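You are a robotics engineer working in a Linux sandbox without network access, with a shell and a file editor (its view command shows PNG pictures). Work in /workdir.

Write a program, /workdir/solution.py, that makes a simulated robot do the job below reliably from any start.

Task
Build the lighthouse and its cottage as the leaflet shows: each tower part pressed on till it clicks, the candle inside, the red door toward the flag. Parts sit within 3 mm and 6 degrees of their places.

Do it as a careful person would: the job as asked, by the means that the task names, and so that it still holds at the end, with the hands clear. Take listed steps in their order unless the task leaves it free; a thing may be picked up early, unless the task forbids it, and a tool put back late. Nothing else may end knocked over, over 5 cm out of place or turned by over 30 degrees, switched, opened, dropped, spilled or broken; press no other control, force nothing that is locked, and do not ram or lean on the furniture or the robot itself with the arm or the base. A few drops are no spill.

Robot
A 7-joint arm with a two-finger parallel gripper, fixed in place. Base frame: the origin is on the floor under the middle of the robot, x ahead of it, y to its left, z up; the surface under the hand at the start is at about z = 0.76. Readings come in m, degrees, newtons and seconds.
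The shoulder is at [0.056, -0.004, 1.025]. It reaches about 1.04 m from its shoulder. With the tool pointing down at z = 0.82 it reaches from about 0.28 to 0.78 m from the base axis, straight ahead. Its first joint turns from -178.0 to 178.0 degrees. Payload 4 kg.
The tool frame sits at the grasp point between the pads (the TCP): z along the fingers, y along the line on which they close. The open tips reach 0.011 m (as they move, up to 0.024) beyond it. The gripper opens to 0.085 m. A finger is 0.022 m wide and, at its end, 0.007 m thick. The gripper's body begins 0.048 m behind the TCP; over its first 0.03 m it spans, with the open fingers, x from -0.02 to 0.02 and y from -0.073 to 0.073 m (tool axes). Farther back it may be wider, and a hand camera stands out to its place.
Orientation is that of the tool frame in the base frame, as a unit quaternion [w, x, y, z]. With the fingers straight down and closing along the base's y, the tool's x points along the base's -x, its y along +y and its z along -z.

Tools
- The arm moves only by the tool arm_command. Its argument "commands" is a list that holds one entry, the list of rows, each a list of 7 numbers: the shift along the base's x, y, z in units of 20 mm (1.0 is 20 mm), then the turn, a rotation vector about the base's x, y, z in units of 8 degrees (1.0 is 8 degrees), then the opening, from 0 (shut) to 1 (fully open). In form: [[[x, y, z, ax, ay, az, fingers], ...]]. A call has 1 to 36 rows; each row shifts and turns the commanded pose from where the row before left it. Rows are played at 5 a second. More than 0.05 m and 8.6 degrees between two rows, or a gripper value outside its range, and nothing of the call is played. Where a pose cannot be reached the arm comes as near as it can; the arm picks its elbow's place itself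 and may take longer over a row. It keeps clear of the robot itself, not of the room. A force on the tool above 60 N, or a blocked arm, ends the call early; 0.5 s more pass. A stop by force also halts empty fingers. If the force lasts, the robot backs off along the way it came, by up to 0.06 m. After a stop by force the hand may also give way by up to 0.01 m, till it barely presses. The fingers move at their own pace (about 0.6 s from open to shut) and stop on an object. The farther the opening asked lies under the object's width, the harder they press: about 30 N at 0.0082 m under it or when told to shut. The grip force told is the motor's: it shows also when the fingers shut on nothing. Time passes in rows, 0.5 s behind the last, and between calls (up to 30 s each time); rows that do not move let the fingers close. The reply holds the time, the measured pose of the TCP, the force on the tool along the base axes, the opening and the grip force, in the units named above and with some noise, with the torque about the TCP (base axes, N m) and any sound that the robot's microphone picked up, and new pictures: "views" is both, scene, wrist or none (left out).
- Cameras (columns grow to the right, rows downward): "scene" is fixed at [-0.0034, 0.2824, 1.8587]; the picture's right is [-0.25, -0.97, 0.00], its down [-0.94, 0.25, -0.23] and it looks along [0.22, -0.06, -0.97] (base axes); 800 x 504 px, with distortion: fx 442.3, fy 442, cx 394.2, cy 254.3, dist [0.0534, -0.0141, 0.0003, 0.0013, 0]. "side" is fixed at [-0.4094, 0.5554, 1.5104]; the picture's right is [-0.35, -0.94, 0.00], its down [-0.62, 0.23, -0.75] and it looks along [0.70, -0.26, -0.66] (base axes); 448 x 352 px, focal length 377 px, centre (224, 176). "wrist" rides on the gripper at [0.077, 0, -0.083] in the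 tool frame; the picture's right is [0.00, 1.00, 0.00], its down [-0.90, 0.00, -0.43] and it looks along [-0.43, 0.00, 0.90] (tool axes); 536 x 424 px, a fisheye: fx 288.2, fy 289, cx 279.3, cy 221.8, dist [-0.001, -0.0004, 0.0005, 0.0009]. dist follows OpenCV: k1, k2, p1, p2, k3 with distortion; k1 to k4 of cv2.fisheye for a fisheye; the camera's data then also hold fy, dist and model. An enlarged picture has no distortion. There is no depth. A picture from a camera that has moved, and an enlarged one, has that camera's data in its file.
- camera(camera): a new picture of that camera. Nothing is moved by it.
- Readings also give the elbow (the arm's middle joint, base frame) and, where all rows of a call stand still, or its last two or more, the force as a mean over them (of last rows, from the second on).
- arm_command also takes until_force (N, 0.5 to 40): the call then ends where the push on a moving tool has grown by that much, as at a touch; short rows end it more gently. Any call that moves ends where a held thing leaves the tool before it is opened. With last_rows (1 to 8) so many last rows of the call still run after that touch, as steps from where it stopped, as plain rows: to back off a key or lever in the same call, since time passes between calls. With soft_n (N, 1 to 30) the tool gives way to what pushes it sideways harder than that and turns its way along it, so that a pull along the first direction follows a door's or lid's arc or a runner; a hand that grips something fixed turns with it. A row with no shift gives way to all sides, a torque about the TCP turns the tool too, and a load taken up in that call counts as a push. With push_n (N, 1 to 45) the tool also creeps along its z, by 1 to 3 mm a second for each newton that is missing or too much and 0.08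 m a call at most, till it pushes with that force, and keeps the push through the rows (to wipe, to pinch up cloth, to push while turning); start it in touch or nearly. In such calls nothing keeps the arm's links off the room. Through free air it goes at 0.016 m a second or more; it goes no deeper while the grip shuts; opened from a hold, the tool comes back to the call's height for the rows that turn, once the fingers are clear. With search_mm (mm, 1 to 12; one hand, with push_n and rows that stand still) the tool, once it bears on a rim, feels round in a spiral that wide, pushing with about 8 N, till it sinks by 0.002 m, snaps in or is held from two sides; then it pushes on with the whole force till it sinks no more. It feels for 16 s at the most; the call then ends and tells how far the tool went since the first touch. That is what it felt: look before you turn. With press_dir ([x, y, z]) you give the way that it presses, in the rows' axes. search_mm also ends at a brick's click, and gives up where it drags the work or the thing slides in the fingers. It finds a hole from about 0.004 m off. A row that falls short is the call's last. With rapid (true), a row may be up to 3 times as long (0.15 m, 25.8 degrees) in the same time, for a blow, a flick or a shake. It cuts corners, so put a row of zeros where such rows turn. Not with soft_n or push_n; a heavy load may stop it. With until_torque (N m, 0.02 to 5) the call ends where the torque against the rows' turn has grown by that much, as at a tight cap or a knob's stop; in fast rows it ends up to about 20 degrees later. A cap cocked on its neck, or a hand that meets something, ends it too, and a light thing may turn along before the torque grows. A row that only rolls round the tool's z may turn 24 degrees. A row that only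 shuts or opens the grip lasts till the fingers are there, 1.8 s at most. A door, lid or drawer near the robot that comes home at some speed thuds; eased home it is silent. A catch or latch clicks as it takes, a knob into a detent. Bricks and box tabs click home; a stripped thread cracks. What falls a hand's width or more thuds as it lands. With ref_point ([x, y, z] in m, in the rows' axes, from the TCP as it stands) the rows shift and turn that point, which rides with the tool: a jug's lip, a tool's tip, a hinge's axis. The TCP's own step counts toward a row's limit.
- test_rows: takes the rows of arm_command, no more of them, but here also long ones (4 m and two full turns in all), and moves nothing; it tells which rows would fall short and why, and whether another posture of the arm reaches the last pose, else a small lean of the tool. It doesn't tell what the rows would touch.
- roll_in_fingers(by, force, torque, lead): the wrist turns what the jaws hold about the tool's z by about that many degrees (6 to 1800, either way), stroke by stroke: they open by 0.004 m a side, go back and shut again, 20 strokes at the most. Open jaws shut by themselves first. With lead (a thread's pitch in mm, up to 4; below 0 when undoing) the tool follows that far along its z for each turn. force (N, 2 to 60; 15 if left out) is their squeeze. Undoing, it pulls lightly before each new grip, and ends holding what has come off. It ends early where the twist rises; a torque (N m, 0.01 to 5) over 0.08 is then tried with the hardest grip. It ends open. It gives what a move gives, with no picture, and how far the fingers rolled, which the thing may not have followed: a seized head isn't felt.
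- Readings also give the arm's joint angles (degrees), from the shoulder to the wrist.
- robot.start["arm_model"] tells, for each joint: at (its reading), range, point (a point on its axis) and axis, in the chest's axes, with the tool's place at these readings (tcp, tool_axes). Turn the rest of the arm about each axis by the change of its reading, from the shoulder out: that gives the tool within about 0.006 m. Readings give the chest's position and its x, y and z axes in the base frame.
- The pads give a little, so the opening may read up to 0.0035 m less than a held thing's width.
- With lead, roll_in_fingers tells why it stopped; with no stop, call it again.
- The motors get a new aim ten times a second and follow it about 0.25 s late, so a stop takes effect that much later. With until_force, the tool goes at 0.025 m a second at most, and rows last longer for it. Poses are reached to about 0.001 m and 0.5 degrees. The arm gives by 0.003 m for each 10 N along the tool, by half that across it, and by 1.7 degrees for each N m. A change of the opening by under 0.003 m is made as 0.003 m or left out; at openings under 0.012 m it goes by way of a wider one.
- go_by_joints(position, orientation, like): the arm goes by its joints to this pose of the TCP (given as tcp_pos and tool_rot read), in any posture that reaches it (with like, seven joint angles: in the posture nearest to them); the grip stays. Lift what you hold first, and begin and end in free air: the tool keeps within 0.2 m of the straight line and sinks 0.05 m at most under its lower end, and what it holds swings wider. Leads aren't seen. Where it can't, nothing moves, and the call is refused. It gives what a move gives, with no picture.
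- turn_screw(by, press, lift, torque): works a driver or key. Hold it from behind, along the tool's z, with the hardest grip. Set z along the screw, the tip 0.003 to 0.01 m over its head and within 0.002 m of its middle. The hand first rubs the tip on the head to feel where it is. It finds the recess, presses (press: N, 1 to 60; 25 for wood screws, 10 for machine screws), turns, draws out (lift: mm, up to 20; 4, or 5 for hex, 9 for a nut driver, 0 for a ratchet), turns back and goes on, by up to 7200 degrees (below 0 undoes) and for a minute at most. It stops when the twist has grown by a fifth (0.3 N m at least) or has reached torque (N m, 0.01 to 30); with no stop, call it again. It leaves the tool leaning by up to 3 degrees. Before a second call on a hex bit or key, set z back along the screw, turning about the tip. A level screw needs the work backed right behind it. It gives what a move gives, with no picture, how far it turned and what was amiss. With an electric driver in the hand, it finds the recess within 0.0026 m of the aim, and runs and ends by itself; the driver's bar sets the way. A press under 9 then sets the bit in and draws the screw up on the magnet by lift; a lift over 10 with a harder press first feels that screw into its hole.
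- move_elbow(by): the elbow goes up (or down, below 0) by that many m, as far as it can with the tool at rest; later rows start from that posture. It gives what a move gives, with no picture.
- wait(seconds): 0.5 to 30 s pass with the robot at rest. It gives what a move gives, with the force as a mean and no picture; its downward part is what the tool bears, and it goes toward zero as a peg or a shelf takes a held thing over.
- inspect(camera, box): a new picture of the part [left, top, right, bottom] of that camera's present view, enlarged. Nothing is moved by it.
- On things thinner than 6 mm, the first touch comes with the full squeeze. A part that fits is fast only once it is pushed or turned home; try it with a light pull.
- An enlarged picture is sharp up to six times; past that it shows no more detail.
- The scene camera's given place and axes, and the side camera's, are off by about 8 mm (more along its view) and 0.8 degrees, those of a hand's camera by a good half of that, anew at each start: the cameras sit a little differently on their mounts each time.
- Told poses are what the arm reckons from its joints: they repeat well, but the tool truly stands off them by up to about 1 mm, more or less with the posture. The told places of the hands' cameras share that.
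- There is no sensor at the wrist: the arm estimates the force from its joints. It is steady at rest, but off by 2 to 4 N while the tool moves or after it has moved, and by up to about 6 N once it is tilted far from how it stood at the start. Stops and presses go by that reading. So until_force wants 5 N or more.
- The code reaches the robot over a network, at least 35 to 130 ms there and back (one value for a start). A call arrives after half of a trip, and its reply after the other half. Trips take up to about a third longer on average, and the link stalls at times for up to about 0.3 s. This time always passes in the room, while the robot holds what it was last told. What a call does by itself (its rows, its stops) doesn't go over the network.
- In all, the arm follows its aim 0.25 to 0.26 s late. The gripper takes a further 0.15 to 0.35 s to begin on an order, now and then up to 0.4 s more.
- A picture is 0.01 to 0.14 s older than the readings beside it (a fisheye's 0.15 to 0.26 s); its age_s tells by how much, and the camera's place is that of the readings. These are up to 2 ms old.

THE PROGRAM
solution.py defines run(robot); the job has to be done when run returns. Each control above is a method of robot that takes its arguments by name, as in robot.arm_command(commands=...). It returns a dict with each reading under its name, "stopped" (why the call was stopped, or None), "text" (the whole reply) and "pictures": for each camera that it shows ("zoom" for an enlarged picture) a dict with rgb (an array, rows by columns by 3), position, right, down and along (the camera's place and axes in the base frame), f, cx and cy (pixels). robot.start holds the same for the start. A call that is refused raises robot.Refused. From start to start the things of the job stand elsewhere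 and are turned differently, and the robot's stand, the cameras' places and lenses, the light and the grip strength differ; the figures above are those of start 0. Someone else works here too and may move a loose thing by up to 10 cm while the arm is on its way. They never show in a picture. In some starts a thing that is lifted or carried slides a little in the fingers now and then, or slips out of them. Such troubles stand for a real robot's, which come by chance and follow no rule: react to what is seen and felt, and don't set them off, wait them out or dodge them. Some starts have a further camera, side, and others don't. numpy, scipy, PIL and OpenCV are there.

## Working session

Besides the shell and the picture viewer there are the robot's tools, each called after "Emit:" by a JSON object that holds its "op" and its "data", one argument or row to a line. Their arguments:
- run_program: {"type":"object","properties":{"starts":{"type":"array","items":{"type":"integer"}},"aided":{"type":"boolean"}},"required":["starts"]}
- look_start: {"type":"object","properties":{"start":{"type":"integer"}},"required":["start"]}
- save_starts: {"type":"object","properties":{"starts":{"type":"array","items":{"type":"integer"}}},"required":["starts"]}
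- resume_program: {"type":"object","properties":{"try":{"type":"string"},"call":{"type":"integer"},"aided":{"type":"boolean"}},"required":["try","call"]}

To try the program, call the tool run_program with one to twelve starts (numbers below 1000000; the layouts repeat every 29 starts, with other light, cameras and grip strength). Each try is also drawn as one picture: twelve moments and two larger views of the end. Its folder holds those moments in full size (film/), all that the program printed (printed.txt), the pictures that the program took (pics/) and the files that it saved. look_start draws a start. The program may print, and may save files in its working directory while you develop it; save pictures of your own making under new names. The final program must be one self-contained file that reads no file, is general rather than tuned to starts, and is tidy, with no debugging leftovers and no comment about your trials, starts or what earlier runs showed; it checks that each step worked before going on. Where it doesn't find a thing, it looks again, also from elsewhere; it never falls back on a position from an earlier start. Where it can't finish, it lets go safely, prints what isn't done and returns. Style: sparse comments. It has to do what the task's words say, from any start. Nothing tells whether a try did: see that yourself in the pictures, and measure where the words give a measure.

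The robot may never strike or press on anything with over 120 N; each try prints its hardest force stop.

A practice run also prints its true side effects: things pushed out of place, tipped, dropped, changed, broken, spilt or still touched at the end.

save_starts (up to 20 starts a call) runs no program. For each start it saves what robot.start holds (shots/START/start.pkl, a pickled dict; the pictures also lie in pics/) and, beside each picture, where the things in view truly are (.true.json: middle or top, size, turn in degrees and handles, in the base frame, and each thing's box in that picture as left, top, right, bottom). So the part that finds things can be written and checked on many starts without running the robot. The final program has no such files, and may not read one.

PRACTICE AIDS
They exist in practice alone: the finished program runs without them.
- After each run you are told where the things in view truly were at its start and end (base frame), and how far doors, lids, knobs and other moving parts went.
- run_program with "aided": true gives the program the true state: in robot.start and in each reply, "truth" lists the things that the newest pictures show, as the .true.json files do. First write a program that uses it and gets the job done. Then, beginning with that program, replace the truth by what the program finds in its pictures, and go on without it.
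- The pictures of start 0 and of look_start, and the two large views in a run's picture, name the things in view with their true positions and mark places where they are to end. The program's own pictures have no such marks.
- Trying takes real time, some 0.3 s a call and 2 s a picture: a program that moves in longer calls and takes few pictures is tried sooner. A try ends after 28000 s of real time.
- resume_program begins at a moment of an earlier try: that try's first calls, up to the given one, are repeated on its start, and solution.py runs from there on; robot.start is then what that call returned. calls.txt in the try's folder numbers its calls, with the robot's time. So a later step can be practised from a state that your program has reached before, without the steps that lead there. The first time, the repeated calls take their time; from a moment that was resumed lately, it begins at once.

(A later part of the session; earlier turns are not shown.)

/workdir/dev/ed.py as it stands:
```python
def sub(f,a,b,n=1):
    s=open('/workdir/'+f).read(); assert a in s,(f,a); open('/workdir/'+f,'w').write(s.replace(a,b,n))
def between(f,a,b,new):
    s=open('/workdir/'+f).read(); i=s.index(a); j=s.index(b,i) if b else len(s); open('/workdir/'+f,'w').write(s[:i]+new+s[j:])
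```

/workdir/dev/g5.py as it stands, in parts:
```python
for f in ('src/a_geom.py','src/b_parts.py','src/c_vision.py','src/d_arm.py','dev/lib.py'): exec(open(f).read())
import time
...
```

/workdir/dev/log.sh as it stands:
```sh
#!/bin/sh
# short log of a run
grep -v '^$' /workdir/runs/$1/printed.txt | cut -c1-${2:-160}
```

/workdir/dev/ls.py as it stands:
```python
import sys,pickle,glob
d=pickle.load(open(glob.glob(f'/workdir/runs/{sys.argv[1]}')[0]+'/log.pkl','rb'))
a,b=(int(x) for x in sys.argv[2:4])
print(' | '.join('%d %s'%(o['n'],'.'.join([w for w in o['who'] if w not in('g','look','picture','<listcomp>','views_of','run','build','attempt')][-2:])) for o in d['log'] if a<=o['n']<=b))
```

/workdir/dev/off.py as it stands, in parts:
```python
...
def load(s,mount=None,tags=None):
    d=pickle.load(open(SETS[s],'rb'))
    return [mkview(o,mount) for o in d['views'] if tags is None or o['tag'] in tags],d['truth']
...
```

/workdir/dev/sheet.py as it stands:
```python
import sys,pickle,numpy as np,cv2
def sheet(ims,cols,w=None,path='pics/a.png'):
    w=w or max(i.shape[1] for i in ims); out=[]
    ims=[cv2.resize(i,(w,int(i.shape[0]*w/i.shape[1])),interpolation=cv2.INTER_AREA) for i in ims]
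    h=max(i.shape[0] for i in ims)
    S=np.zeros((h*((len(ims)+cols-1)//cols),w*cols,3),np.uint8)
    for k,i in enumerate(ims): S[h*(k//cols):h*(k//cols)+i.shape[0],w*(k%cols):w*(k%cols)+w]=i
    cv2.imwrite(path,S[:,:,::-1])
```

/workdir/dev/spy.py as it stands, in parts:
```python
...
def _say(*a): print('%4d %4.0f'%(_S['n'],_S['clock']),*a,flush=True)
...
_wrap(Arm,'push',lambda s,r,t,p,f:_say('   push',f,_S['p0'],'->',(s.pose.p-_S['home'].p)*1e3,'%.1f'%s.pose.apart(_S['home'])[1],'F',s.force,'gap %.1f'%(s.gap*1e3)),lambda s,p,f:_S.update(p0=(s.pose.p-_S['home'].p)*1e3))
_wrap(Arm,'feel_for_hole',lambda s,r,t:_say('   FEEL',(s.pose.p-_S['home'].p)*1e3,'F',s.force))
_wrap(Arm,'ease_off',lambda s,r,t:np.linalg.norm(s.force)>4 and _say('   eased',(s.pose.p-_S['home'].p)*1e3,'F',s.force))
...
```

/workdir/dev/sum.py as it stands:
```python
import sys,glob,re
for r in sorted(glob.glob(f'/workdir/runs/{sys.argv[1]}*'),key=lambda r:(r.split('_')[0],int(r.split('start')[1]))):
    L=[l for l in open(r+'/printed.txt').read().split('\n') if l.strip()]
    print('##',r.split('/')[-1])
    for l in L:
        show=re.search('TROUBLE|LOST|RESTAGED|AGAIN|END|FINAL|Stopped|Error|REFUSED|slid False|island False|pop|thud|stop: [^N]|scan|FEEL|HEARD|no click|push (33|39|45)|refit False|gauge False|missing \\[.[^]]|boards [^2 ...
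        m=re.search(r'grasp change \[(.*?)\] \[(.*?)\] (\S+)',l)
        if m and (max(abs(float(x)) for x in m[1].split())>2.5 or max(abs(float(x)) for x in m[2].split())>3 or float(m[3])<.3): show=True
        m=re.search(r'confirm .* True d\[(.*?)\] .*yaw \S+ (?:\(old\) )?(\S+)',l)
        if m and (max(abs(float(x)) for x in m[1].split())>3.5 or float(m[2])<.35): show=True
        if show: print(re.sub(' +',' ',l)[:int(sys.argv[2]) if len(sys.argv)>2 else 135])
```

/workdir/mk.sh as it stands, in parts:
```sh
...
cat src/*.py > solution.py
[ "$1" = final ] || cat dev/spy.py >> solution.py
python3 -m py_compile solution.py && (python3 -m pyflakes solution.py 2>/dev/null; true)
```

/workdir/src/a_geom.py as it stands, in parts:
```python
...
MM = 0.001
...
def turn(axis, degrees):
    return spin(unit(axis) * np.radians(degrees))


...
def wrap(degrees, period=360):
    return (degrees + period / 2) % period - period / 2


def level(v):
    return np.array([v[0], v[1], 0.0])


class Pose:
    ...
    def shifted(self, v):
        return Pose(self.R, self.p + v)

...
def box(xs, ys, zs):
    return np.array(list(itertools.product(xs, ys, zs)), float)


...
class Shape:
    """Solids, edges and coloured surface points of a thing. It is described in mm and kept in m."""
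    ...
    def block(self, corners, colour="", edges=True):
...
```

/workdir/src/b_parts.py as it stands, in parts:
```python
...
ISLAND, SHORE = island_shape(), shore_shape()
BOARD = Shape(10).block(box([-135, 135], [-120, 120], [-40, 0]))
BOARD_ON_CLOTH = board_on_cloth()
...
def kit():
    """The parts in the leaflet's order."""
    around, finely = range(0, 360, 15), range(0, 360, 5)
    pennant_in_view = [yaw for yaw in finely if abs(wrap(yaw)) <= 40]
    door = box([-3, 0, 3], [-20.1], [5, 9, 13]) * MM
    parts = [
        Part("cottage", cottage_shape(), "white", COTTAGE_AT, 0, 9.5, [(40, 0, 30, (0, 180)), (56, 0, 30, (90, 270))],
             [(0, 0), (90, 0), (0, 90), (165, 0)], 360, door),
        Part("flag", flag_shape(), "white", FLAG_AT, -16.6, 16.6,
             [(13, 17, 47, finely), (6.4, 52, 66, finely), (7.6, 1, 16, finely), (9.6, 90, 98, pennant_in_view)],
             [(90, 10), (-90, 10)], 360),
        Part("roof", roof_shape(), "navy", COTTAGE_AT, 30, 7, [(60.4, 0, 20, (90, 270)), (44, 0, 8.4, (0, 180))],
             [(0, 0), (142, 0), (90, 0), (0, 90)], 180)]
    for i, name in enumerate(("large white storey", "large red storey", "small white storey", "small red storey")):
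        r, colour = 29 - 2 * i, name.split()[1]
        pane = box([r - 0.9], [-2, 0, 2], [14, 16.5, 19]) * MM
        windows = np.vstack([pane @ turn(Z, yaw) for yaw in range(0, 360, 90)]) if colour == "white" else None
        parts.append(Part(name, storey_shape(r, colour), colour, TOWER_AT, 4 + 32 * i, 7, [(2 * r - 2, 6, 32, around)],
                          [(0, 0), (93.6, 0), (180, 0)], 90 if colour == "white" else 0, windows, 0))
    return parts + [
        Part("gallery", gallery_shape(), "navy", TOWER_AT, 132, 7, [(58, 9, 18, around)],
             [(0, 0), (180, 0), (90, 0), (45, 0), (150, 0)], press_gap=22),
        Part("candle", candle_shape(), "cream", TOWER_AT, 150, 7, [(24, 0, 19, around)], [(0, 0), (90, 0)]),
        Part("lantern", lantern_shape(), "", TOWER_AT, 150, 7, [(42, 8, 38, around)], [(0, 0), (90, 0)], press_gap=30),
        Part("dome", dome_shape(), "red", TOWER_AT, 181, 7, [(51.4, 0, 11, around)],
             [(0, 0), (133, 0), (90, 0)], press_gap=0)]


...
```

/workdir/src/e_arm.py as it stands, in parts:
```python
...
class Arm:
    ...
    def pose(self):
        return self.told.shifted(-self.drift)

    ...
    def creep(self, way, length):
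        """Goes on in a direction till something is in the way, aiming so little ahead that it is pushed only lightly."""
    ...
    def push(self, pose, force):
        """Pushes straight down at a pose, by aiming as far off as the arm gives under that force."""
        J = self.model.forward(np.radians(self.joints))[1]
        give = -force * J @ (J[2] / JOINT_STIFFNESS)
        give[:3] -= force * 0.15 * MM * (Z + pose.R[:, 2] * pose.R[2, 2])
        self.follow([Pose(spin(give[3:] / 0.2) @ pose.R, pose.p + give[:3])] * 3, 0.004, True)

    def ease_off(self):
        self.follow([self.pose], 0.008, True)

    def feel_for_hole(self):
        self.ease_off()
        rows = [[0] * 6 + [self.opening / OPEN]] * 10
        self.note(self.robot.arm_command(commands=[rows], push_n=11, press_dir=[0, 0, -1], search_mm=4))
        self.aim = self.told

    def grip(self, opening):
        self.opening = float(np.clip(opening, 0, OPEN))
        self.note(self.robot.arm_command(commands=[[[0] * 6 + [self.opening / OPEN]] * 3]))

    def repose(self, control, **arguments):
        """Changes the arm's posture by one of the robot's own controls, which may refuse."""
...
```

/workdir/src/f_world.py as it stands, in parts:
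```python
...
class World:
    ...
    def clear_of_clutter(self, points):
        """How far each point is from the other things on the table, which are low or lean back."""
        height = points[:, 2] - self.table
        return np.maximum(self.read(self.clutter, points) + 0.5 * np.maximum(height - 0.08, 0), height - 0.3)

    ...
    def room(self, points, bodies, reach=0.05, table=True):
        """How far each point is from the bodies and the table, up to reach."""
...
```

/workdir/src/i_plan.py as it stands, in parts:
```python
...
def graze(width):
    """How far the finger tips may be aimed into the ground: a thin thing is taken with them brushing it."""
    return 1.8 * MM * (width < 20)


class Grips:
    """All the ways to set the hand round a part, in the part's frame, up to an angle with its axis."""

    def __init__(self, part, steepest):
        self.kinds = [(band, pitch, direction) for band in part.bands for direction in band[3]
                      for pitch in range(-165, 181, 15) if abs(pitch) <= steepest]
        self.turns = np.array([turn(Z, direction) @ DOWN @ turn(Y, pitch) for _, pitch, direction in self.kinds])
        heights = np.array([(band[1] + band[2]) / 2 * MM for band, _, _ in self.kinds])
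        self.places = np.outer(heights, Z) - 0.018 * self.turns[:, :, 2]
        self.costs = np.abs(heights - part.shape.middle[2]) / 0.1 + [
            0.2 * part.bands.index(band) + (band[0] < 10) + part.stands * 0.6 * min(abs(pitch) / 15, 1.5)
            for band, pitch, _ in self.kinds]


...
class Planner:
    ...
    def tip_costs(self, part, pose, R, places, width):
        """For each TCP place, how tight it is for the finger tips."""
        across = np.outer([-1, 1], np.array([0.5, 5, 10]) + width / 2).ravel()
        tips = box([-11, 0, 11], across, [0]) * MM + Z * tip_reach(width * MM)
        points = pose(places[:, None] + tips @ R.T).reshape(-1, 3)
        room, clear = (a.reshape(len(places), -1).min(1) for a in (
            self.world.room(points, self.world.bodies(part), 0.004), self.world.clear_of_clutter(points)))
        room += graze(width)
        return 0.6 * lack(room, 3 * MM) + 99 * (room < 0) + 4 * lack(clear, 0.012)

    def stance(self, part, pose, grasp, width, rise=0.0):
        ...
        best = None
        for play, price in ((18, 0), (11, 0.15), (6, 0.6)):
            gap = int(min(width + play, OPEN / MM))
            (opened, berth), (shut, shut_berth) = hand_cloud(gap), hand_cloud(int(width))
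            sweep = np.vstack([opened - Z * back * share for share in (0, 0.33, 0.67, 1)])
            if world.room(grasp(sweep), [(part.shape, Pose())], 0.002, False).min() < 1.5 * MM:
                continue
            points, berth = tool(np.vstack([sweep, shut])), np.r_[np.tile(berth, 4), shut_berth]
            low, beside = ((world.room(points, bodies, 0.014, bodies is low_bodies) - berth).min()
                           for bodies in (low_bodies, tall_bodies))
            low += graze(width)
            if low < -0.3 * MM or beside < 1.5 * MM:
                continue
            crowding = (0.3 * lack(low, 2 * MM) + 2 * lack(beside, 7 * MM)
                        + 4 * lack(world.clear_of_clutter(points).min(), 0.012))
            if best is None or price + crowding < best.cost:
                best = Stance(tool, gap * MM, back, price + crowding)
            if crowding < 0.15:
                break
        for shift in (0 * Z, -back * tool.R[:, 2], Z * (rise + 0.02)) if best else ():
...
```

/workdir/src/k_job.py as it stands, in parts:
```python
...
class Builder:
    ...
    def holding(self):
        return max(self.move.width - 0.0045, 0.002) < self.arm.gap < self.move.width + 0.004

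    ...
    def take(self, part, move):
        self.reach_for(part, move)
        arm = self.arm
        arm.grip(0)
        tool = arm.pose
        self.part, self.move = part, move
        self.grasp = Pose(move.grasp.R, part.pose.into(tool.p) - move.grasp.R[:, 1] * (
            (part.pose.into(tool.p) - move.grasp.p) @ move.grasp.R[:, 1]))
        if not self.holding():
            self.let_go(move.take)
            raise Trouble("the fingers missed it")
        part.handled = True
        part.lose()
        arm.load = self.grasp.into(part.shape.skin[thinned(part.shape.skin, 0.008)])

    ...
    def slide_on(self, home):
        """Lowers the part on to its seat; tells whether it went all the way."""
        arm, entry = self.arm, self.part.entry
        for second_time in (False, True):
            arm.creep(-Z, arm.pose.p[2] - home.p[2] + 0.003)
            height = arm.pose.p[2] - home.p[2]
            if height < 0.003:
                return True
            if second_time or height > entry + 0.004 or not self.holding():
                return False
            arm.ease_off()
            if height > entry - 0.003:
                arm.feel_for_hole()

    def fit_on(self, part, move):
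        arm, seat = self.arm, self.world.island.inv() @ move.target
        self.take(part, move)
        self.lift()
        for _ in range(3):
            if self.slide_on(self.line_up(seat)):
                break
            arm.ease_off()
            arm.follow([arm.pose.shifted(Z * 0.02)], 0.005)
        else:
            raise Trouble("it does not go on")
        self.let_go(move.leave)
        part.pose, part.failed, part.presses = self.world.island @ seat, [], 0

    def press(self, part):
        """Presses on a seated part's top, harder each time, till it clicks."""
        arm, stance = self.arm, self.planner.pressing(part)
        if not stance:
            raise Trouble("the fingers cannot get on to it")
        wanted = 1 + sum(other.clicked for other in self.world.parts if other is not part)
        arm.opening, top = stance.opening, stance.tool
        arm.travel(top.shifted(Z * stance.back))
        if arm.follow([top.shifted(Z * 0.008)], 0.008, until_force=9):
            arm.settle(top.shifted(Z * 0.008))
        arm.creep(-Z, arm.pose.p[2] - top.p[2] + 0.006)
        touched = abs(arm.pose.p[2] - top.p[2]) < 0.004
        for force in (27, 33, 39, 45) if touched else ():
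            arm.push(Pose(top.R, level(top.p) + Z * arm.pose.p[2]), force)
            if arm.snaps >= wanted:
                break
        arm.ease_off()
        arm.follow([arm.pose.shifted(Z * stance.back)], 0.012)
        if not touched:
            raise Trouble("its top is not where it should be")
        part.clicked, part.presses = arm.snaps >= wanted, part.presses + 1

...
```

```bash
cd /workdir; python3 dev/sum.py 022 150 | grep -v NONE | awk '/^##/{n=0} n++<16'
```

```text
## 022_start0
 529 781 stop: row 3: the held thing left the tool heard: None F [-1.2, -1.7, 1.5] gap 0.0301
 586 868 END cpu 75 []
 586 868 FINAL cot 2/-0/0/0 fla 2/-1/0/0 roo 2/0/0/0 lws 2/0/0/0 lrs 2/0/0/0 sws 2/0/0/-1 srs 2/0/0/0 gal 2/1/0/0 can 2/0/0/0 lan 2/1/0/0 dom 2/-0/0/0
## 022_start2
 103 188 RESTAGED flag
 184 312 grasp change [1.4 0. 7. ] [-0.9 -1.6 0.2] 0.63 d[-1.1 0.2 -0.1] tilt 1.5/1 yaw 134/135.0
 196 343 FEEL [ 0.7 -10.3 0.1] F [1.6 4. 7.8]
 228 390 grasp change [-0.2 0. 7.8] [0.1 0.5 0. ] 0.61 d[-0.2 1.6 0.8] tilt 0.6/0 yaw 44/-51.0
 468 746 grasp change [-0.1 0.4 3.3] [-0.1 0.1 0. ] 0.42 d[-0.7 0.6 0.2] tilt 0.5/0 yaw 29/-147.0
 590 928 END cpu 80 []
 590 928 FINAL cot 1/-0/0/0 fla 1/-1/0/-2 roo 1/0/0/0 lws 1/-1/0/-5 lrs 1/0/0/0 sws 1/0/0/0 srs 1/0/0/0 gal 1/1/0/0 can 2/0/0/0 lan 1/-0/0/0 dom 1/-0/
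## 022_start3
 98 167 RESTAGED flag
 554 852 END cpu 69 []
 554 852 FINAL cot 1/-0/0/1 fla 2/-1/0/2 roo 1/0/0/1 lws 2/0/0/1 lrs 2/0/0/0 sws 2/0/0/0 srs 2/0/0/0 gal 2/1/0/0 can 2/0/0/0 lan 2/1/0/0 dom 2/-0/0/0
## 022_start5
 104 171 RESTAGED flag
 187 296 grasp change [-0.5 0.2 3.1] [-0. -0.7 -0.1] 0.61 d[-0.7 0.1 0.1] tilt 1.1/0 yaw 136/-44.0
 587 864 END cpu 76 []
 587 864 FINAL cot 2/-0/0/0 fla 1/-1/0/-3 roo 2/0/0/-1 lws 1/-1/0/0 lrs 1/0/0/0 sws 1/0/0/-1 srs 1/0/0/0 gal 1/1/0/0 can 1/0/0/0 lan 1/-0/0/0 dom 1/-0
## 022_start8
 51 92 grasp change [-0.4 0.3 14.2] [ 0.6 5.7 -0.2] 0.61 d[ 0.1 0.4 -0.2] tilt 5.4/5 yaw -47/-47.0
 101 160 RESTAGED flag
 259 395 grasp change [-0. 0.3 3.3] [0. 1.1 0. ] 0.64 d[0.5 0.4 0.2] tilt 1.1/1 yaw 42/-49.0
 313 472 grasp change [-0.3 0.4 2.9] [ 0.2 0.1 -0. ] 0.66 d[0.6 1. 0.6] tilt 0.0/0 yaw -32/-98.0
 592 885 stop: row 3: the held thing left the tool heard: None F [0.3, -0.6, 1.1] gap 0.0304
 667 994 END cpu 74 []
 667 994 FINAL cot 2/-0/0/-1 fla 1/-1/0/0 roo 2/0/0/-1 lws 2/0/0/0 lrs 2/0/0/0 sws 2/0/0/1 srs 2/0/0/0 gal 2/1/0/0 can 2/0/0/0 lan 2/1/0/0 dom 2/-0/0/
## 022_start9
 101 170 RESTAGED flag
 120 204 grasp change [-1.5 0.4 -1. ] [ 3.8 0.2 -3.3] 0.48 d[ 0.1 -1.5 -0.8] tilt 0.6/1 yaw 130/131.0
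 355 545 stop: row 7: the held thing left the tool heard: None F [0.3, 1.9, -1.3] gap 0.0
 355 545 TROUBLE in travel : the arm was stopped on its way
 355 545 TROUBLE in attempt : the arm was stopped on its way
 368 562 LOST small red storey
 374 570 scan [309.2 428.1 769.4] ['small red storey']
 462 700 stop: None heard: snap, pop F [1.5, 3.4, 19.1] gap 0.0225
 463 701 push 33 [-0.2 -0.6 -1.3] -> [-0. -0.5 -1.7] 0.2 F [ 0.8 2.4 28. ] gap 24.3
 464 703 stop: row 4: the held thing left the tool heard: None F [1.0, 1.4, -0.8] gap 0.0216
 482 728 grasp change [-0.4 0.2 2.8] [ 0.2 -0.4 -0. ] 0.47 d[ 0.2 -1. 0.3] tilt 0.3/0 yaw 20/-100.0
 544 819 stop: row 3: the held thing left the tool heard: None F [0.9, 1.1, 1.3] gap 0.0297
 608 916 END cpu 76 []
 608 916 FINAL cot 2/-0/0/0 fla 1/-1/0/-1 roo 1/0/0/0 lws 2/-1/0/-1 lrs 2/0/0/0 sws 2/0/0/-1 srs 2/0/0/0 gal 2/1/0/0 can 2/0/0/0 lan 2/-0/0/0 dom 2/-0
## 022_start10
 64 119 RESTAGED cottage
 395 610 TROUBLE in attempt : it has moved
 401 618 LOST gallery
 407 625 scan [192.7 635.8 769.5] ['gallery']
 576 868 stop: row 10: it sank and bears again, or is held from two sides heard: None F [1.5, 0.0, 1.2] gap 0.0513
 576 868 FEEL [-0.8 0.1 0.1] F [1.5 0. 1.2]
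 610 918 END cpu 81 []
 610 918 FINAL cot 2/-0/0/0 fla 1/-1/0/-2 roo 2/0/0/-1 lws 1/0/0/0 lrs 1/0/0/0 sws 1/0/0/0 srs 1/0/0/0 gal 1/1/0/0 can 1/0/0/0 lan 1/1/0/0 dom 1/-0/0/
## 022_start12
 37 81 confirm cottage True d[-42.1 -30.3 1.3] tilt 0.6/0 yaw 126/126.0 0.57
 54 110 island False [-40.6 -31.6 0. ] 0.6 0.28
 80 145 confirm cottage True d[-41.8 -30.5 1.3] tilt 1.1/0 yaw -40/-40.0 0.51 seat [0.9 0. 1.1 0.2]
 86 154 confirm flag True d[-41.5 -30.8 0.6] tilt 90.0/90 yaw -104/-104.0 0.55
 111 198 stop: row 10: it sank and bears again, or is held from two sides heard: None F [-0.9, 3.0, 3.7] gap 0.0124
 111 198 FEEL [ 2.7 -3.3 3.4] F [-0.9 3. 3.7]
 121 216 confirm flag True d[-41.2 -31. 0.9] tilt 0.1/0 yaw -141/-142.0 0.53 seat [ 0.3 -0.4 0.1 100.9]
 142 251 confirm flag True d[-41.7 -29.9 0.4] tilt 0.2/0 yaw -41/-41.0 0.47 seat [ 0.4 -1. 0.2 0.1]
 148 261 confirm roof True d[-42.4 -30.6 0.8] tilt 0.2/0 yaw 89/89.0 0.54
 160 279 grasp change [-0.4 -0.1 2.9] [ 0.3 -0.5 0.1] 0.57 d[-41. -31.1 0. ] tilt 0.3/1 yaw 139/139.0
 168 307 FEEL [-3.9 -2.9 0.6] F [ 3.6 -2.4 11.6]
 178 321 confirm roof True d[-41.6 -31.3 0.7] tilt 0.7/0 yaw 139/139.0 0.47 seat [0.5 0.9 0.7 0. ]
 184 333 confirm large white storey True d[-40.2 -31. 1.1] tilt 0.1/0 yaw 57/147.0 0.50
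 199 353 grasp change [ 0.7 -0. 4.2] [0.1 0.6 0. ] 0.61 d[-40.9 -31.3 0.7] tilt 0.5/0 yaw 49/135.0
 217 378 confirm large white storey True d[-41. -30.3 0. ] tilt 0.3/0 yaw 44/135.0 0.53 seat [0.5 1.4 0.3 4.4]
## 022_start14
 106 170 RESTAGED flag
 190 292 grasp change [-1.7 0.1 11.8] [-1.2 -3.6 -0.1] 0.56 d[-0.9 -2.2 -0.2] tilt 3.5/3 yaw 122/-58.0
 590 868 END cpu 71 []
 590 868 FINAL cot 1/-0/0/0 fla 1/-1/0/-1 roo 1/0/0/0 lws 1/0/0/-1 lrs 1/0/0/0 sws 1/0/0/-1 srs 1/0/0/0 gal 1/1/0/0 can 1/0/0/0 lan 1/1/0/0 dom 1/-0/0
## 022_start16
 92 154 TROUBLE in attempt : the fingers met something
 107 178 TROUBLE in attempt : the fingers met something
 123 206 TROUBLE in attempt : the fingers met something
 139 232 TROUBLE in attempt : the fingers met something
 152 253 TROUBLE in attempt : the fingers met something
 168 277 TROUBLE in attempt : the fingers met something
 185 306 TROUBLE in attempt : the fingers met something
 202 332 TROUBLE in attempt : the fingers met something
 216 353 TROUBLE in attempt : the fingers met something
 229 375 TROUBLE in attempt : the fingers met something
 244 403 TROUBLE in attempt : the fingers met something
 257 424 TROUBLE in attempt : the fingers met something
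 274 449 TROUBLE in attempt : the fingers met something
 280 460 TROUBLE in attempt : the fingers cannot get round it
 286 471 TROUBLE in attempt : the fingers cannot get round it
```

```bash
cd /workdir && dev/log.sh 022_start16 190 | awk '/== flag/{f=1} f' | head -50
```

```text
  73  129 == flag
  79  137  confirm flag True d[-0.4  1.2 -0.1] tilt 90.1/90 yaw 134/134.0 0.41
  79  137  to_seat NONE 0.1s
  79  137  to_board w6 pitch 120 tip [-0.  1. 71.] | tilt 30 roll 27 op 17 c0.80 | tilt 30 roll -91 op 24 c0.02 | 6.08 0.5s
  79  137  move w6 pitch 120 tip [-0.  1. 71.] | tilt 30 roll 27 op 17 c0.80 | tilt 30 roll -91 op 24 c0.02 | 6.08
  92  154 TROUBLE in attempt : the fingers met something
  92  154 == flag
  99  164  confirm flag True d[-0.5  0.9  0.3] tilt 90.0/90 yaw 134/134.0 0.42
  99  164  to_seat NONE 0.0s
  99  164  to_board w6 pitch 120 tip [-0.  1. 71.] | tilt 30 roll -153 op 24 c0.51 | tilt 30 roll 89 op 24 c0.00 | 7.38 0.5s
  99  164  move w6 pitch 120 tip [-0.  1. 71.] | tilt 30 roll -153 op 24 c0.51 | tilt 30 roll 89 op 24 c0.00 | 7.38
 107  178 TROUBLE in attempt : the fingers met something
 107  178 == flag
 113  190  confirm flag True d[-0.7  1.   0.4] tilt 89.9/90 yaw 134/134.0 0.40
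 113  190  to_seat NONE 0.0s
 113  190  to_board w6 pitch 120 tip [-0.  1. 71.] | tilt 31 roll -153 op 24 c0.43 | tilt 30 roll 89 op 24 c0.00 | 8.56 0.7s
 113  190  move w6 pitch 120 tip [-0.  1. 71.] | tilt 31 roll -153 op 24 c0.43 | tilt 30 roll 89 op 24 c0.00 | 8.56
 123  206 TROUBLE in attempt : the fingers met something
 123  206 == flag
 129  217  confirm flag True d[-0.5  0.8  0.5] tilt 90.1/90 yaw 134/134.0 0.41
 129  217  to_seat NONE 0.0s
 129  217  to_board w6 pitch 120 tip [-0.  1. 71.] | tilt 33 roll 25 op 17 c0.47 | tilt 33 roll -94 op 17 c0.55 | 8.36 0.7s
 129  217  move w6 pitch 120 tip [-0.  1. 71.] | tilt 33 roll 25 op 17 c0.47 | tilt 33 roll -94 op 17 c0.55 | 8.36
 139  232 TROUBLE in attempt : the fingers met something
 139  232 == flag
 145  240  confirm flag True d[-0.5  1.   0.5] tilt 90.1/90 yaw 134/134.0 0.42
 145  240  to_seat NONE 0.0s
 145  240  to_board w6 pitch 120 tip [-0.  1. 71.] | tilt 33 roll 25 op 17 c0.45 | tilt 33 roll -94 op 17 c0.55 | 9.53 0.9s
 145  240  move w6 pitch 120 tip [-0.  1. 71.] | tilt 33 roll 25 op 17 c0.45 | tilt 33 roll -94 op 17 c0.55 | 9.53
 152  253 TROUBLE in attempt : the fingers met something
 152  253 == flag
 158  261  confirm flag True d[-0.5  1.   0.1] tilt 90.0/90 yaw 134/134.0 0.41
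 158  261  to_seat NONE 0.0s
 158  261  to_board w6 pitch 120 tip [-0.  1. 71.] | tilt 30 roll -153 op 24 c0.55 | tilt 30 roll 89 op 24 c0.00 | 9.86 0.8s
 158  261  move w6 pitch 120 tip [-0.  1. 71.] | tilt 30 roll -153 op 24 c0.55 | tilt 30 roll 89 op 24 c0.00 | 9.86
 168  277 TROUBLE in attempt : the fingers met something
 168  277 == flag
 174  289  confirm flag True d[-0.6  0.8 -0.1] tilt 90.0/90 yaw 134/134.0 0.42
 174  289  to_seat NONE 0.0s
 174  289  to_board w6 pitch 120 tip [-0.  1. 71.] | tilt 30 roll -153 op 24 c0.64 | tilt 30 roll 89 op 24 c0.00 | 11.15 0.8s
 174  289  move w6 pitch 120 tip [-0.  1. 71.] | tilt 30 roll -153 op 24 c0.64 | tilt 30 roll 89 op 24 c0.00 | 11.15
 185  306 TROUBLE in attempt : the fingers met something
 185  306 == flag
 191  317  confirm flag True d[-0.4  1.3 -0.5] tilt 90.0/90 yaw 134/134.0 0.42
 191  317  to_seat NONE 0.0s
 191  317  to_board w6 pitch 120 tip [-0.  1. 71.] | tilt 32 roll 26 op 24 c0.39 | tilt 31 roll -92 op 24 c0.14 | 9.75 0.6s
 191  317  move w6 pitch 120 tip [-0.  1. 71.] | tilt 32 roll 26 op 24 c0.39 | tilt 31 roll -92 op 24 c0.14 | 9.75
 202  332 TROUBLE in attempt : the fingers met something
 202  332 == flag
 208  340  confirm flag True d[-0.5  0.9  0.4] tilt 90.1/90 yaw 134/134.0 0.42
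```

```bash
cd /workdir && dev/log.sh 022_start2 170 | awk '$1>=176 && $1<=246'; echo; dev/log.sh 022_start12 170 | awk '($1>=100 && $1<=114)||($1>=158 && $1<=172)';  echo; dev/log.sh 022_start9 170 | awk '($1>=455 && $1<=467)'; echo; dev/log.sh 022_start10 170 | awk '($1>=565 && $1<=580)'
```

```text
 178  304  reach d[-0.9  1.3  0.4] tilt 16.3/17 yaw 42/42.0 tool err [-0.7  0.3 -0.4] F [-0.5  3.2 -1.3] q [  6.  60.  12.  59. -22.  75. -39.]
 179  305  took gap 60.0
 183  312  island True [ 0.  -0.2 -0.3] -0.4 0.72
 184  312  grasp change [1.4 0.  7. ] [-0.9 -1.6  0.2] 0.63 d[-1.1  0.2 -0.1] tilt 1.5/1 yaw 134/135.0
 187  317  grasp change [-0.1  0.2 -0. ] [-0.1 -0.1  0. ] 0.65 d[-1.3  0.6  0.3] tilt 0.1/0 yaw 134/135.0
 191  322  lined up [ 0.4  0.5 10.9] 0.3 F [ 0.   0.7 -1.7]
 193  325    creep [0.1 0.2 5.7] 0.3 F [-3.  -3.2 11.5]
 196  343    FEEL [  0.7 -10.3   0.1] F [1.6 4.  7.8]
 197  344    creep [ 0.8 -9.8 -0.3] 1.5 F [ 0.7  3.2 12.6]
 197  344  slid True [ 0.8 -9.8 -0.3] F [ 0.7  3.2 12.6]
 198  345    eased [ 0.9 -9.9 -0.3] F [1.2 3.7 8.9]
 200  348 == roof
 206  356   refit True [-0.4  0.1  0.1] 0.2
 206  356  confirm roof True d[-0.6  0.5  0.6] tilt 1.3/0 yaw -46/134.0 0.45 seat [0.9 0.6 1.3 0.2]
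 206  356 == large white storey
 212  368  confirm large white storey True d[0.1 1.4 1.2] tilt 0.2/0 yaw 41/-50.0 0.51
 212  368  to_seat w56 pitch 0 tip [ 0.  0. 10.] | tilt 0 roll -15 op 74 c0.00 | tilt 0 roll 4 op 74 c0.06 | 0.49 0.1s
 222  383  reach d[-0.1  1.4  1.2] tilt 0.3/0 yaw 41/-50.0 tool err [-0.1 -0.2 -1.2] F [-0.2  0.3 -1.1] q [ 70.  61. -12.  53.  10.  67. -25.]
 223  385  took gap 56.4
 227  390  island True [-0.4 -0.2  1. ] -0.1 0.71
 228  390  grasp change [-0.2  0.   7.8] [0.1 0.5 0. ] 0.61 d[-0.2  1.6  0.8] tilt 0.6/0 yaw 44/-51.0
 231  393  grasp change [-0.1  0.2  0. ] [-0.1 -0.   0. ] 0.65 d[-0.7  1.1  0.8] tilt 0.2/0 yaw 44/-51.0
 233  396  lined up [-0.1  0.3 10.7] 0.4 F [ 1.3 -2.1 -2.8]
 235  399    creep [0.1 0.3 1.1] 0.3 F [-0.2  0.3  2.8]
 235  399  slid True [0.1 0.3 1.1] F [-0.2  0.3  2.8]
 238  404 == large white storey
 244  412   refit True [-0.7 -0.3  0.9] -0.1
 244  412  confirm large white storey True d[-0.8  0.9  0.5] tilt 0.3/0 yaw 129/-51.0 0.60 seat [0.2 1.2 0.3 5.3]
 244  412  pressing tilt 0 roll 0 c0.00

 100  176  grasp change [-0.5  0.3  0.5] [0.2 1.6 0.3] 0.52 d[-42.2 -30.4   0. ] tilt 1.2/0 yaw -146/-145.0
 103  179  grasp change [ 0.2 -0.  -0.3] [ 0.1  0.5 -0.1] 0.54 d[-41.6 -30.9   0.1] tilt 0.3/2 yaw -146/-145.0
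 106  182  lined up [-0.   0.3 20.8] 0.2 F [-2.5  2.6  1.4]
 108  186    creep [ 0.7  0.6 16.5] 0.8 F [-1.5 -0.6 16.8]
 109  187    eased [ 0.6  0.5 16.6] F [-0.3  1.2  5.7]
 110  188    eased [ 0.5  0.6 16.6] F [-0.4  1.3  5.6]
 111  198    stop: row 10: it sank and bears again, or is held from two sides heard: None F [-0.9, 3.0, 3.7] gap 0.0124
 111  198    FEEL [ 2.7 -3.3  3.4] F [-0.9  3.   3.7]
 112  200    creep [ 2.7 -2.8  2.1] 4.1 F [-2.4  1.2 12.4]
 112  200  slid True [ 2.7 -2.8  2.1] F [-2.4  1.2 12.4]
 113  201    eased [ 2.5 -2.6  1.8] F [-1.3  3.1  3.4]
 159  279  island True [-40.7 -32.3  -0.3] 0.4 0.71
 160  279  grasp change [-0.4 -0.1  2.9] [ 0.3 -0.5  0.1] 0.57 d[-41.  -31.1   0. ] tilt 0.3/1 yaw 139/139.0
 163  284  grasp change [-0.1 -0.  -0. ] [-0.2 -0.1 -0.1] 0.58 d[-42.  -31.6  -0.2] tilt 0.3/1 yaw 140/140.0
 163  284  lined up [-0.1 -0.3 11.2] 0.5 F [-1.5  0.7  2.6]
 165  288    creep [-0.1  0.3  6.1] 0.5 F [-4.5 -2.4 13.8]
 166  288    eased [-0.4  0.3  6.1] F [-2.1 -0.2  5. ]
 168  307    FEEL [-3.9 -2.9  0.6] F [ 3.6 -2.4 11.6]
 169  308    creep [-3.5 -2.6  0.4] 0.3 F [ 4.1 -3.  17.5]
 169  308  slid True [-3.5 -2.6  0.4] F [ 4.1 -3.  17.5]
 170  310    eased [-3.5 -2.5  0.4] F [ 3.7 -2.4 12.1]
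 172  313 == roof

 461  697    creep [0.6 0.2 0.2] 0.4 F [-1.   0.4  7.3]
 462  700    stop: None heard: snap, pop F [1.5, 3.4, 19.1] gap 0.0225
 462  700    push 27 [0.6 0.2 0.2] -> [-0.2 -0.6 -1.3] 0.1 F [ 1.5  3.4 19.1] gap 22.5
 463  701    stop: None heard: snap F [0.8, 2.4, 28.0] gap 0.0243
 463  701    push 33 [-0.2 -0.6 -1.3] -> [-0.  -0.5 -1.7] 0.2 F [ 0.8  2.4 28. ] gap 24.3
 464  703    stop: row 4: the held thing left the tool heard: None F [1.0, 1.4, -0.8] gap 0.0216
 465  704  press True 5
 465  704 == candle

 567  851  grasp change [ 0.1  0.1 -0.1] [-0.1  0.1  0. ] 0.50 d[0.5 0.8 0.6] tilt 0.2/1 yaw 1/6.0
 571  855  lined up [-0.7  0.8 10.8] 0.6 F [1.4 0.6 0.2]
 573  858    creep [-0.2  0.3  7.4] 1.0 F [1.  0.6 8.4]
 576  868    stop: row 10: it sank and bears again, or is held from two sides heard: None F [1.5, 0.0, 1.2] gap 0.0513
 576  868    FEEL [-0.8  0.1  0.1] F [1.5 0.  1.2]
 577  869    creep [-1.  0.  0.] 0.2 F [1.5 0.1 4.3]
 577  869  slid True [-1.  0.  0.] F [1.5 0.1 4.3]
 580  873 == dome
```

```bash
cd /workdir && sed -n 80,93p runs/022_start16/calls.txt; cat dev/v.py; ls runs/022_start16/pics | sed -n 14,30p; python3 dev/ls.py 022_start16 76 92
```

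```text
80 139.0 s test_rows
81 142.3 s arm_command
82 142.4 s inspect
83 143.4 s arm_command
84 144.3 s arm_command
85 145.3 s arm_command
86 147.2 s arm_command
87 148.2 s arm_command
88 149.1 s arm_command
89 150.1 s arm_command
90 151.1 s arm_command
91 152.8 s arm_command
92 154.3 s arm_command
93 154.4 s test_rows
import sys,glob,pickle; sys.path.insert(0,'/workdir/dev')
from sheet import *
from PIL import Image
import numpy as np
ims=[]
for a in sys.argv[3:]:
    if 'start' in a:
        r='/workdir/runs/'+a; files=sorted(glob.glob(r+'/pics/*_zoom.png'),key=lambda f:int(f.split('/')[-1].split('_')[0]))
        F=dict(zip([o['n'] for o in pickle.load(open(r+'/log.pkl','rb'))['log']],files)); continue
    ims.append(np.array(Image.open(F[int(a)]).convert('RGB')))
sheet(ims,int(sys.argv[1]),int(sys.argv[2]))
009_zoom.png
013_zoom.json
013_zoom.png
017_zoom.json
017_zoom.png
020_zoom.json
020_zoom.png
024_zoom.json
024_zoom.png
028_zoom.json
028_zoom.png
032_zoom.json
032_zoom.png
035_zoom.json
035_zoom.png
039_zoom.json
039_zoom.png
76 locate.confirm | 79 locate.confirm | 82 take.reach_for
```

```bash
cd /workdir && python3 dev/v.py 3 560 022_start16 76 79 82 && ls runs/022_start16/ && python3 - <<'EOF'
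import pickle,numpy as np
L=pickle.load(open('/workdir/runs/022_start16/log.pkl','rb'))['log']
for e in L:
    if e['n']==82:
        print(e['told'],e['gap'])
        for t in e['truth']: print(t)
EOF
```

```text
calls.txt
film
film.png
log.pkl
pics
printed.txt
solution.py
(array([[ 0.65300805,  0.69649457,  0.29744882],
       [ 0.57181753, -0.7109434 ,  0.40937048],
       [ 0.4965936 , -0.09723577, -0.86251957]]), array([0.7933, 0.2107, 0.8178])) 0.0168
{'name': 'rocky island', 'centre': [0.367, 0.469, 0.78], 'size': [0.255, 0.184, 0.041], 'yaw': -49.0, 'tilt': 0, 'foot_top_z': [0.76, 0.801]}
{'name': 'battery candle', 'centre': [0.614, 0.246, 0.785], 'size': [0.024, 0.024, 0.033], 'yaw': 17.0, 'tilt': 0, 'foot_top_z': [0.769, 0.802]}
{'name': 'white cottage', 'centre': [0.404, 0.436, 0.808], 'size': [0.056, 0.04, 0.037], 'yaw': -49.0, 'tilt': 0, 'foot_top_z': [0.79, 0.827]}
{'name': 'blue cottage roof', 'centre': [0.484, 0.315, 0.78], 'size': [0.06, 0.044, 0.026], 'yaw': 35.0, 'tilt': 15, 'foot_top_z': [0.76, 0.799]}
{'name': 'yellow flag pole', 'centre': [0.787, 0.231, 0.764], 'size': [0.04, 0.013, 0.099], 'yaw': 134.0, 'tilt': 90, 'foot_top_z': [0.755, 0.774]}
{'name': 'large white storey', 'centre': [0.272, 0.658, 0.788], 'size': [0.058, 0.058, 0.039], 'yaw': -50.0, 'tilt': 0, 'foot_top_z': [0.769, 0.808]}
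{'name': 'large red storey', 'centre': [0.012, 0.705, 0.785], 'size': [0.054, 0.054, 0.039], 'yaw': -69.0, 'tilt': 14, 'foot_top_z': [0.759, 0.812]}
{'name': 'small white storey', 'centre': [0.098, 0.603, 0.786], 'size': [0.05, 0.05, 0.039], 'yaw': -155.0, 'tilt': 19, 'foot_top_z': [0.758, 0.815]}
{'name': 'small red storey', 'centre': [0.212, 0.59, 0.788], 'size': [0.046, 0.046, 0.039], 'yaw': 96.0, 'tilt': 0, 'foot_top_z': [0.769, 0.808]}
{'name': 'blue gallery', 'centre': [0.185, 0.7, 0.781], 'size': [0.058, 0.058, 0.025], 'yaw': -46.0, 'tilt': 0, 'foot_top_z': [0.769, 0.794]}
{'name': 'clear lantern', 'centre': [0.7, 0.122, 0.786], 'size': [0.042, 0.042, 0.038], 'yaw': 145.0, 'tilt': 25, 'foot_top_z': [0.759, 0.813]}
{'name': 'red dome', 'centre': [0.59, 0.177, 0.788], 'size': [0.051, 0.051, 0.038], 'yaw': -73.0, 'tilt': 0, 'foot_top_z': [0.769, 0.807]}
{'name': 'striped menu card', 'centre': [0.871, 0.3, 0.799], 'size': [0.175, 0.1, 0.001], 'yaw': -76.0, 'tilt': 51, 'foot_top_z': [0.76, 0.838]}
{'name': 'cottage board', 'centre': [0.62, 0.245, 0.775], 'size': [0.27, 0.24, 0.031], 'yaw': -45.0, 'tilt': 0, 'foot_top_z': [0.76, 0.791]}
{'name': 'wrapped lifebuoy biscuit', 'centre': [0.977, 0.218, 0.831], 'size': [0.104, 0.08, 0.018], 'yaw': -74.0, 'tilt': 0, 'foot_top_z': [0.822, 0.84]}
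{'name': 'wrapped lifebuoy biscuit', 'centre': [0.977, 0.219, 0.813], 'size': [0.104, 0.08, 0.018], 'yaw': -77.0, 'tilt': 0, 'foot_top_z': [0.804, 0.822]}
```

View /workdir/pics/a.png

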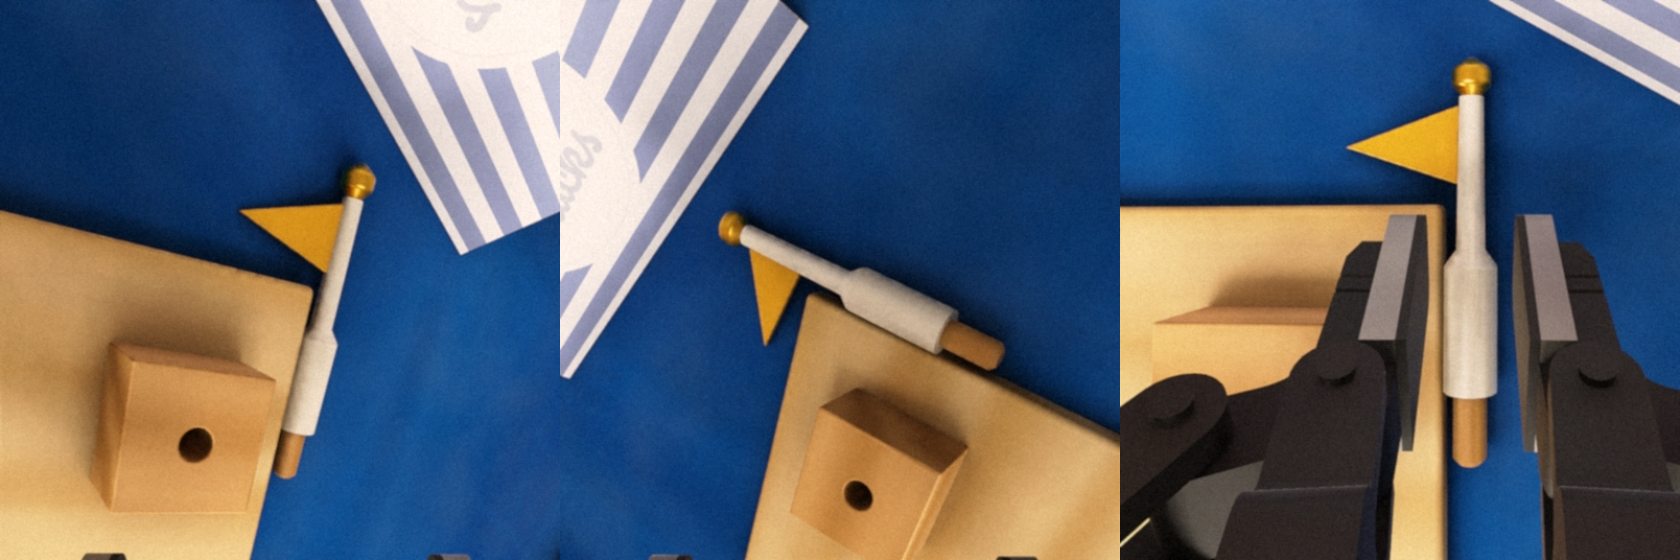

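```bash
cd /workdir && cat > /tmp/e.py <<'EOF'
import sys; sys.path.insert(0,'/workdir/dev')
from ed import *
sub('src/b_parts.py','''    pennant_in_view = [yaw for yaw in finely if abs(wrap(yaw)) <= 40]
''','')
sub('src/b_parts.py','(9.6, 90, 98, pennant_in_view)','(9.6, 90, 98, finely)')
sub('src/b_parts.py','BOARD = Shape(10).block(box([-135, 135], [-120, 120], [-40, 0]))','BOARD = Shape(10).block(box([-137, 137], [-122, 122], [-40, 0]))')
sub('src/i_plan.py','''    """All the ways to set the hand round a part, in the part's frame, up to an angle with its axis."""

    def __init__(self, part, steepest):
        self.kinds = [(band, pitch, direction) for band in part.bands for direction in band[3]
                      for pitch in range(-165, 181, 15) if abs(pitch) <= steepest]
''','''    """All the ways to set the hand round a part, in the part's frame, up to an angle with its axis.

    At an angle of 0 only those are kept from which the camera sees the part's front.
    """

    def __init__(self, part, steepest):
        self.kinds = [(band, pitch, direction) for band in part.bands for direction in band[3]
                      for pitch in range(-165, 181, 15)
                      if abs(pitch) <= steepest and (steepest or abs(wrap(direction)) <= 40)]
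''')
sub('src/i_plan.py','''            self.world.room(points, self.world.bodies(part), 0.004), self.world.clear_of_clutter(points)))
        room += graze(width)
''','''            self.world.room(points + graze(width), self.world.bodies(part), 0.004), self.world.clear_of_clutter(points)))
''')
sub('src/i_plan.py','return 1.8 * MM * (width < 20)','return Z * 1.8 * MM * (width < 20)')
sub('src/i_plan.py','''            low, beside = ((world.room(points, bodies, 0.014, bodies is low_bodies) - berth).min()
                           for bodies in (low_bodies, tall_bodies))
            low += graze(width)
''','''            low = (world.room(points + graze(width), low_bodies, 0.014) - berth).min()
            beside = (world.room(points, tall_bodies, 0.014, False) - berth).min()
''')
between('src/e_arm.py','    def feel_for_hole(self):','    def grip(self, opening):','''    def feel_for_hole(self):
        """Pushes lightly and pulls to each side in turn, ever farther; tells whether the tool sank."""
        start = self.pose
        for step in range(18):
            self.push(start.shifted(turn(Z, 100 * step) @ X * 0.8 * MM * np.sqrt(step)), 8)
            if self.pose.p[2] < start.p[2] - 0.0017:
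                break
        self.ease_off()
        return self.pose.p[2] < start.p[2] - 0.0017

''')
between('src/k_job.py','        arm, entry = self.arm, self.part.entry\n        for second_time','    def fit_on(','''        arm = self.arm
        for _ in range(4):
            arm.creep(-Z, arm.pose.p[2] - home.p[2] + 0.003)
            height = arm.pose.p[2] - home.p[2]
            if height < 0.003:
                return True
            if height > self.part.entry + 0.004 or not self.holding() or not arm.feel_for_hole():
                break
        return False

''')
sub('src/k_job.py','arm.push(Pose(top.R, level(top.p) + Z * arm.pose.p[2]), force)','arm.push(Pose(top.R, arm.pose.p), force)')
sub('dev/spy.py',"_say('   FEEL',(s.pose","_say('   FEEL',r,(s.pose")
EOF
python3 /tmp/e.py; grep -n 'BOARD\b' src/*.py; cat dev/p1.py; python3 dev/p1.py 16 3 9 10 14 | cut -c1-200
```

```text
src/b_parts.py:75:BOARD = Shape(10).block(box([-137, 137], [-122, 122], [-40, 0]))
src/f_world.py:19:        bodies = [(BOARD, board) for board in self.boards] + [(HOLDER, self.holder)]
src/i_plan.py:104:        beneath = [BOARD, SHORE] + [other.shape for other in world.parts if rise and other.placed and other.stands]
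src/i_plan.py:199:        room = world.room(places + Z * 0.015, [b for b in world.bodies(part) if b[0] is not BOARD], 0.08, False)
src/i_plan.py:210:        others = [body for body in self.world.bodies(part) if body[0] is not BOARD]
exec(open('/workdir/dev/off.py').read())
def desc(m,pose):
    if not m: return 'NONE'
    f=lambda s:'tilt %.0f roll %.0f op %.0f c%.2f'%(angle(s.tool.R[:,2],-Z),roll_of(s.tool),s.opening*1e3,s.cost)
    tip=m.grasp(Z*tip_reach(m.width))
    return 'w%.0f pitch %.0f tip %s | %s | %s | %.2f'%(m.width*1e3,angle(m.grasp.R[:,2],-Z),(tip*1e3).round(),f(m.take),f(m.leave),m.cost)
for s in [int(a) for a in sys.argv[1:]]:
    w,m=mkworld(s); V,T=load(s,m); w.map_table([v for v in V if v.tag in('wide','tower board','cottage board')])
    f=f'dev/stock{s}.pkl'
    if not os.path.exists(f):
        take_stock(w.parts,[([v for v in V if v.tag==n],b.p,.23) for n,b in zip(('tower board','cottage board'),w.boards)],w)
        for p in w.parts:
            vs=[v for v in V if v.tag==tname(p)][:2]
            if vs: p.pose=sightings_of(p,vs,p.pose(p.shape.middle),.021,w)[0][1]
        print(' '.join('%s %.0f'%(p.name[:7],1e3*np.linalg.norm(p.pose(p.shape.middle)-T[tname(p)]['centre'])) for p in w.parts))
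        pickle.dump([(p.pose.R,p.pose.p) for p in w.parts],open(f,'wb'))
    for p,q in zip(w.parts,pickle.load(open(f,'rb'))): p.pose=Pose(*q)
    del V
    pl=Planner(w,Kinematics(pickle.load(open(f'shots/{s}/start.pkl','rb')))); print('==',s)
    for p in w.parts:
        for k in range(3):
            t0=time.time(); mv=pl.to_seat(p,(4 if p.stands else 5.5) if k==0 else 10); t1=time.time()
            if mv is None or mv.cost>2 or t1-t0>3 or k: print('%-13s T%.0f'%(p.name[:13],angle(p.pose.R[:,2],Z)),desc(mv,p.pose),'%.1fs'%(t1-t0),flush=True)
            if mv: break
            mv=pl.to_board(p); print('   stage',desc(mv,p.pose),'%.1fs'%(time.time()-t1),flush=True)
            if not mv: break
            p.pose=mv.target
        p.placed=True; p.pose=w.island@p.seat
== 16
flag          T90 NONE 0.1s
   stage w10 pitch 135 tip [-0.  1. 99.] | tilt 45 roll 27 op 27 c5.48 | tilt 45 roll -88 op 27 c0.02 | 11.79 1.6s
flag          T90 w13 pitch 60 tip [ 0. -2. 35.] | tilt 30 roll -91 op 31 c0.02 | tilt 60 roll 46 op 31 c0.05 | 3.74 0.5s
== 3
flag          T90 NONE 0.1s
   stage w13 pitch 90 tip [-0.  3. 36.] | tilt 13 roll 81 op 19 c1.06 | tilt 15 roll -10 op 31 c0.04 | 3.24 0.6s
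flag          T90 w13 pitch 60 tip [ 0.  2. 35.] | tilt 30 roll -10 op 31 c0.02 | tilt 60 roll -83 op 31 c0.00 | 3.00 0.1s
== 9
flag          T90 NONE 0.1s
   stage w6 pitch 120 tip [ 0. -1. 66.] | tilt 30 roll 23 op 12 c0.77 | tilt 30 roll -88 op 24 c0.06 | 4.11 0.4s
flag          T90 w13 pitch 45 tip [-0.  1. 33.] | tilt 45 roll -90 op 31 c0.20 | tilt 45 roll 18 op 31 c0.00 | 3.66 0.5s
== 10
cottage       T1 NONE 0.0s
   stage w56 pitch 15 tip [-0. -2.  8.] | tilt 14 roll -23 op 74 c0.04 | tilt 15 roll -80 op 74 c0.07 | 1.70 0.0s
cottage       T0 w40 pitch 0 tip [0. 0. 8.] | tilt 0 roll 11 op 58 c0.00 | tilt 0 roll -80 op 58 c0.00 | 0.58 0.0s
flag          T83 w13 pitch 45 tip [ 0.  2. 29.] | tilt 40 roll -6 op 24 c0.38 | tilt 45 roll 82 op 31 c0.00 | 4.92 1.0s
small white s T1 w48 pitch 15 tip [ 1.  2. 10.] | tilt 15 roll 1 op 66 c0.55 | tilt 15 roll -13 op 66 c0.00 | 2.09 0.1s
== 14
flag          T90 NONE 0.7s
   stage w13 pitch 90 tip [ 1. -4. 21.] | tilt 3 roll -8 op 24 c1.21 | tilt 0 roll 96 op 31 c0.00 | 2.21 0.5s
flag          T90 w13 pitch 60 tip [ 0. -2. 35.] | tilt 30 roll -81 op 31 c0.02 | tilt 60 roll 36 op 31 c0.22 | 3.86 0.5s
```

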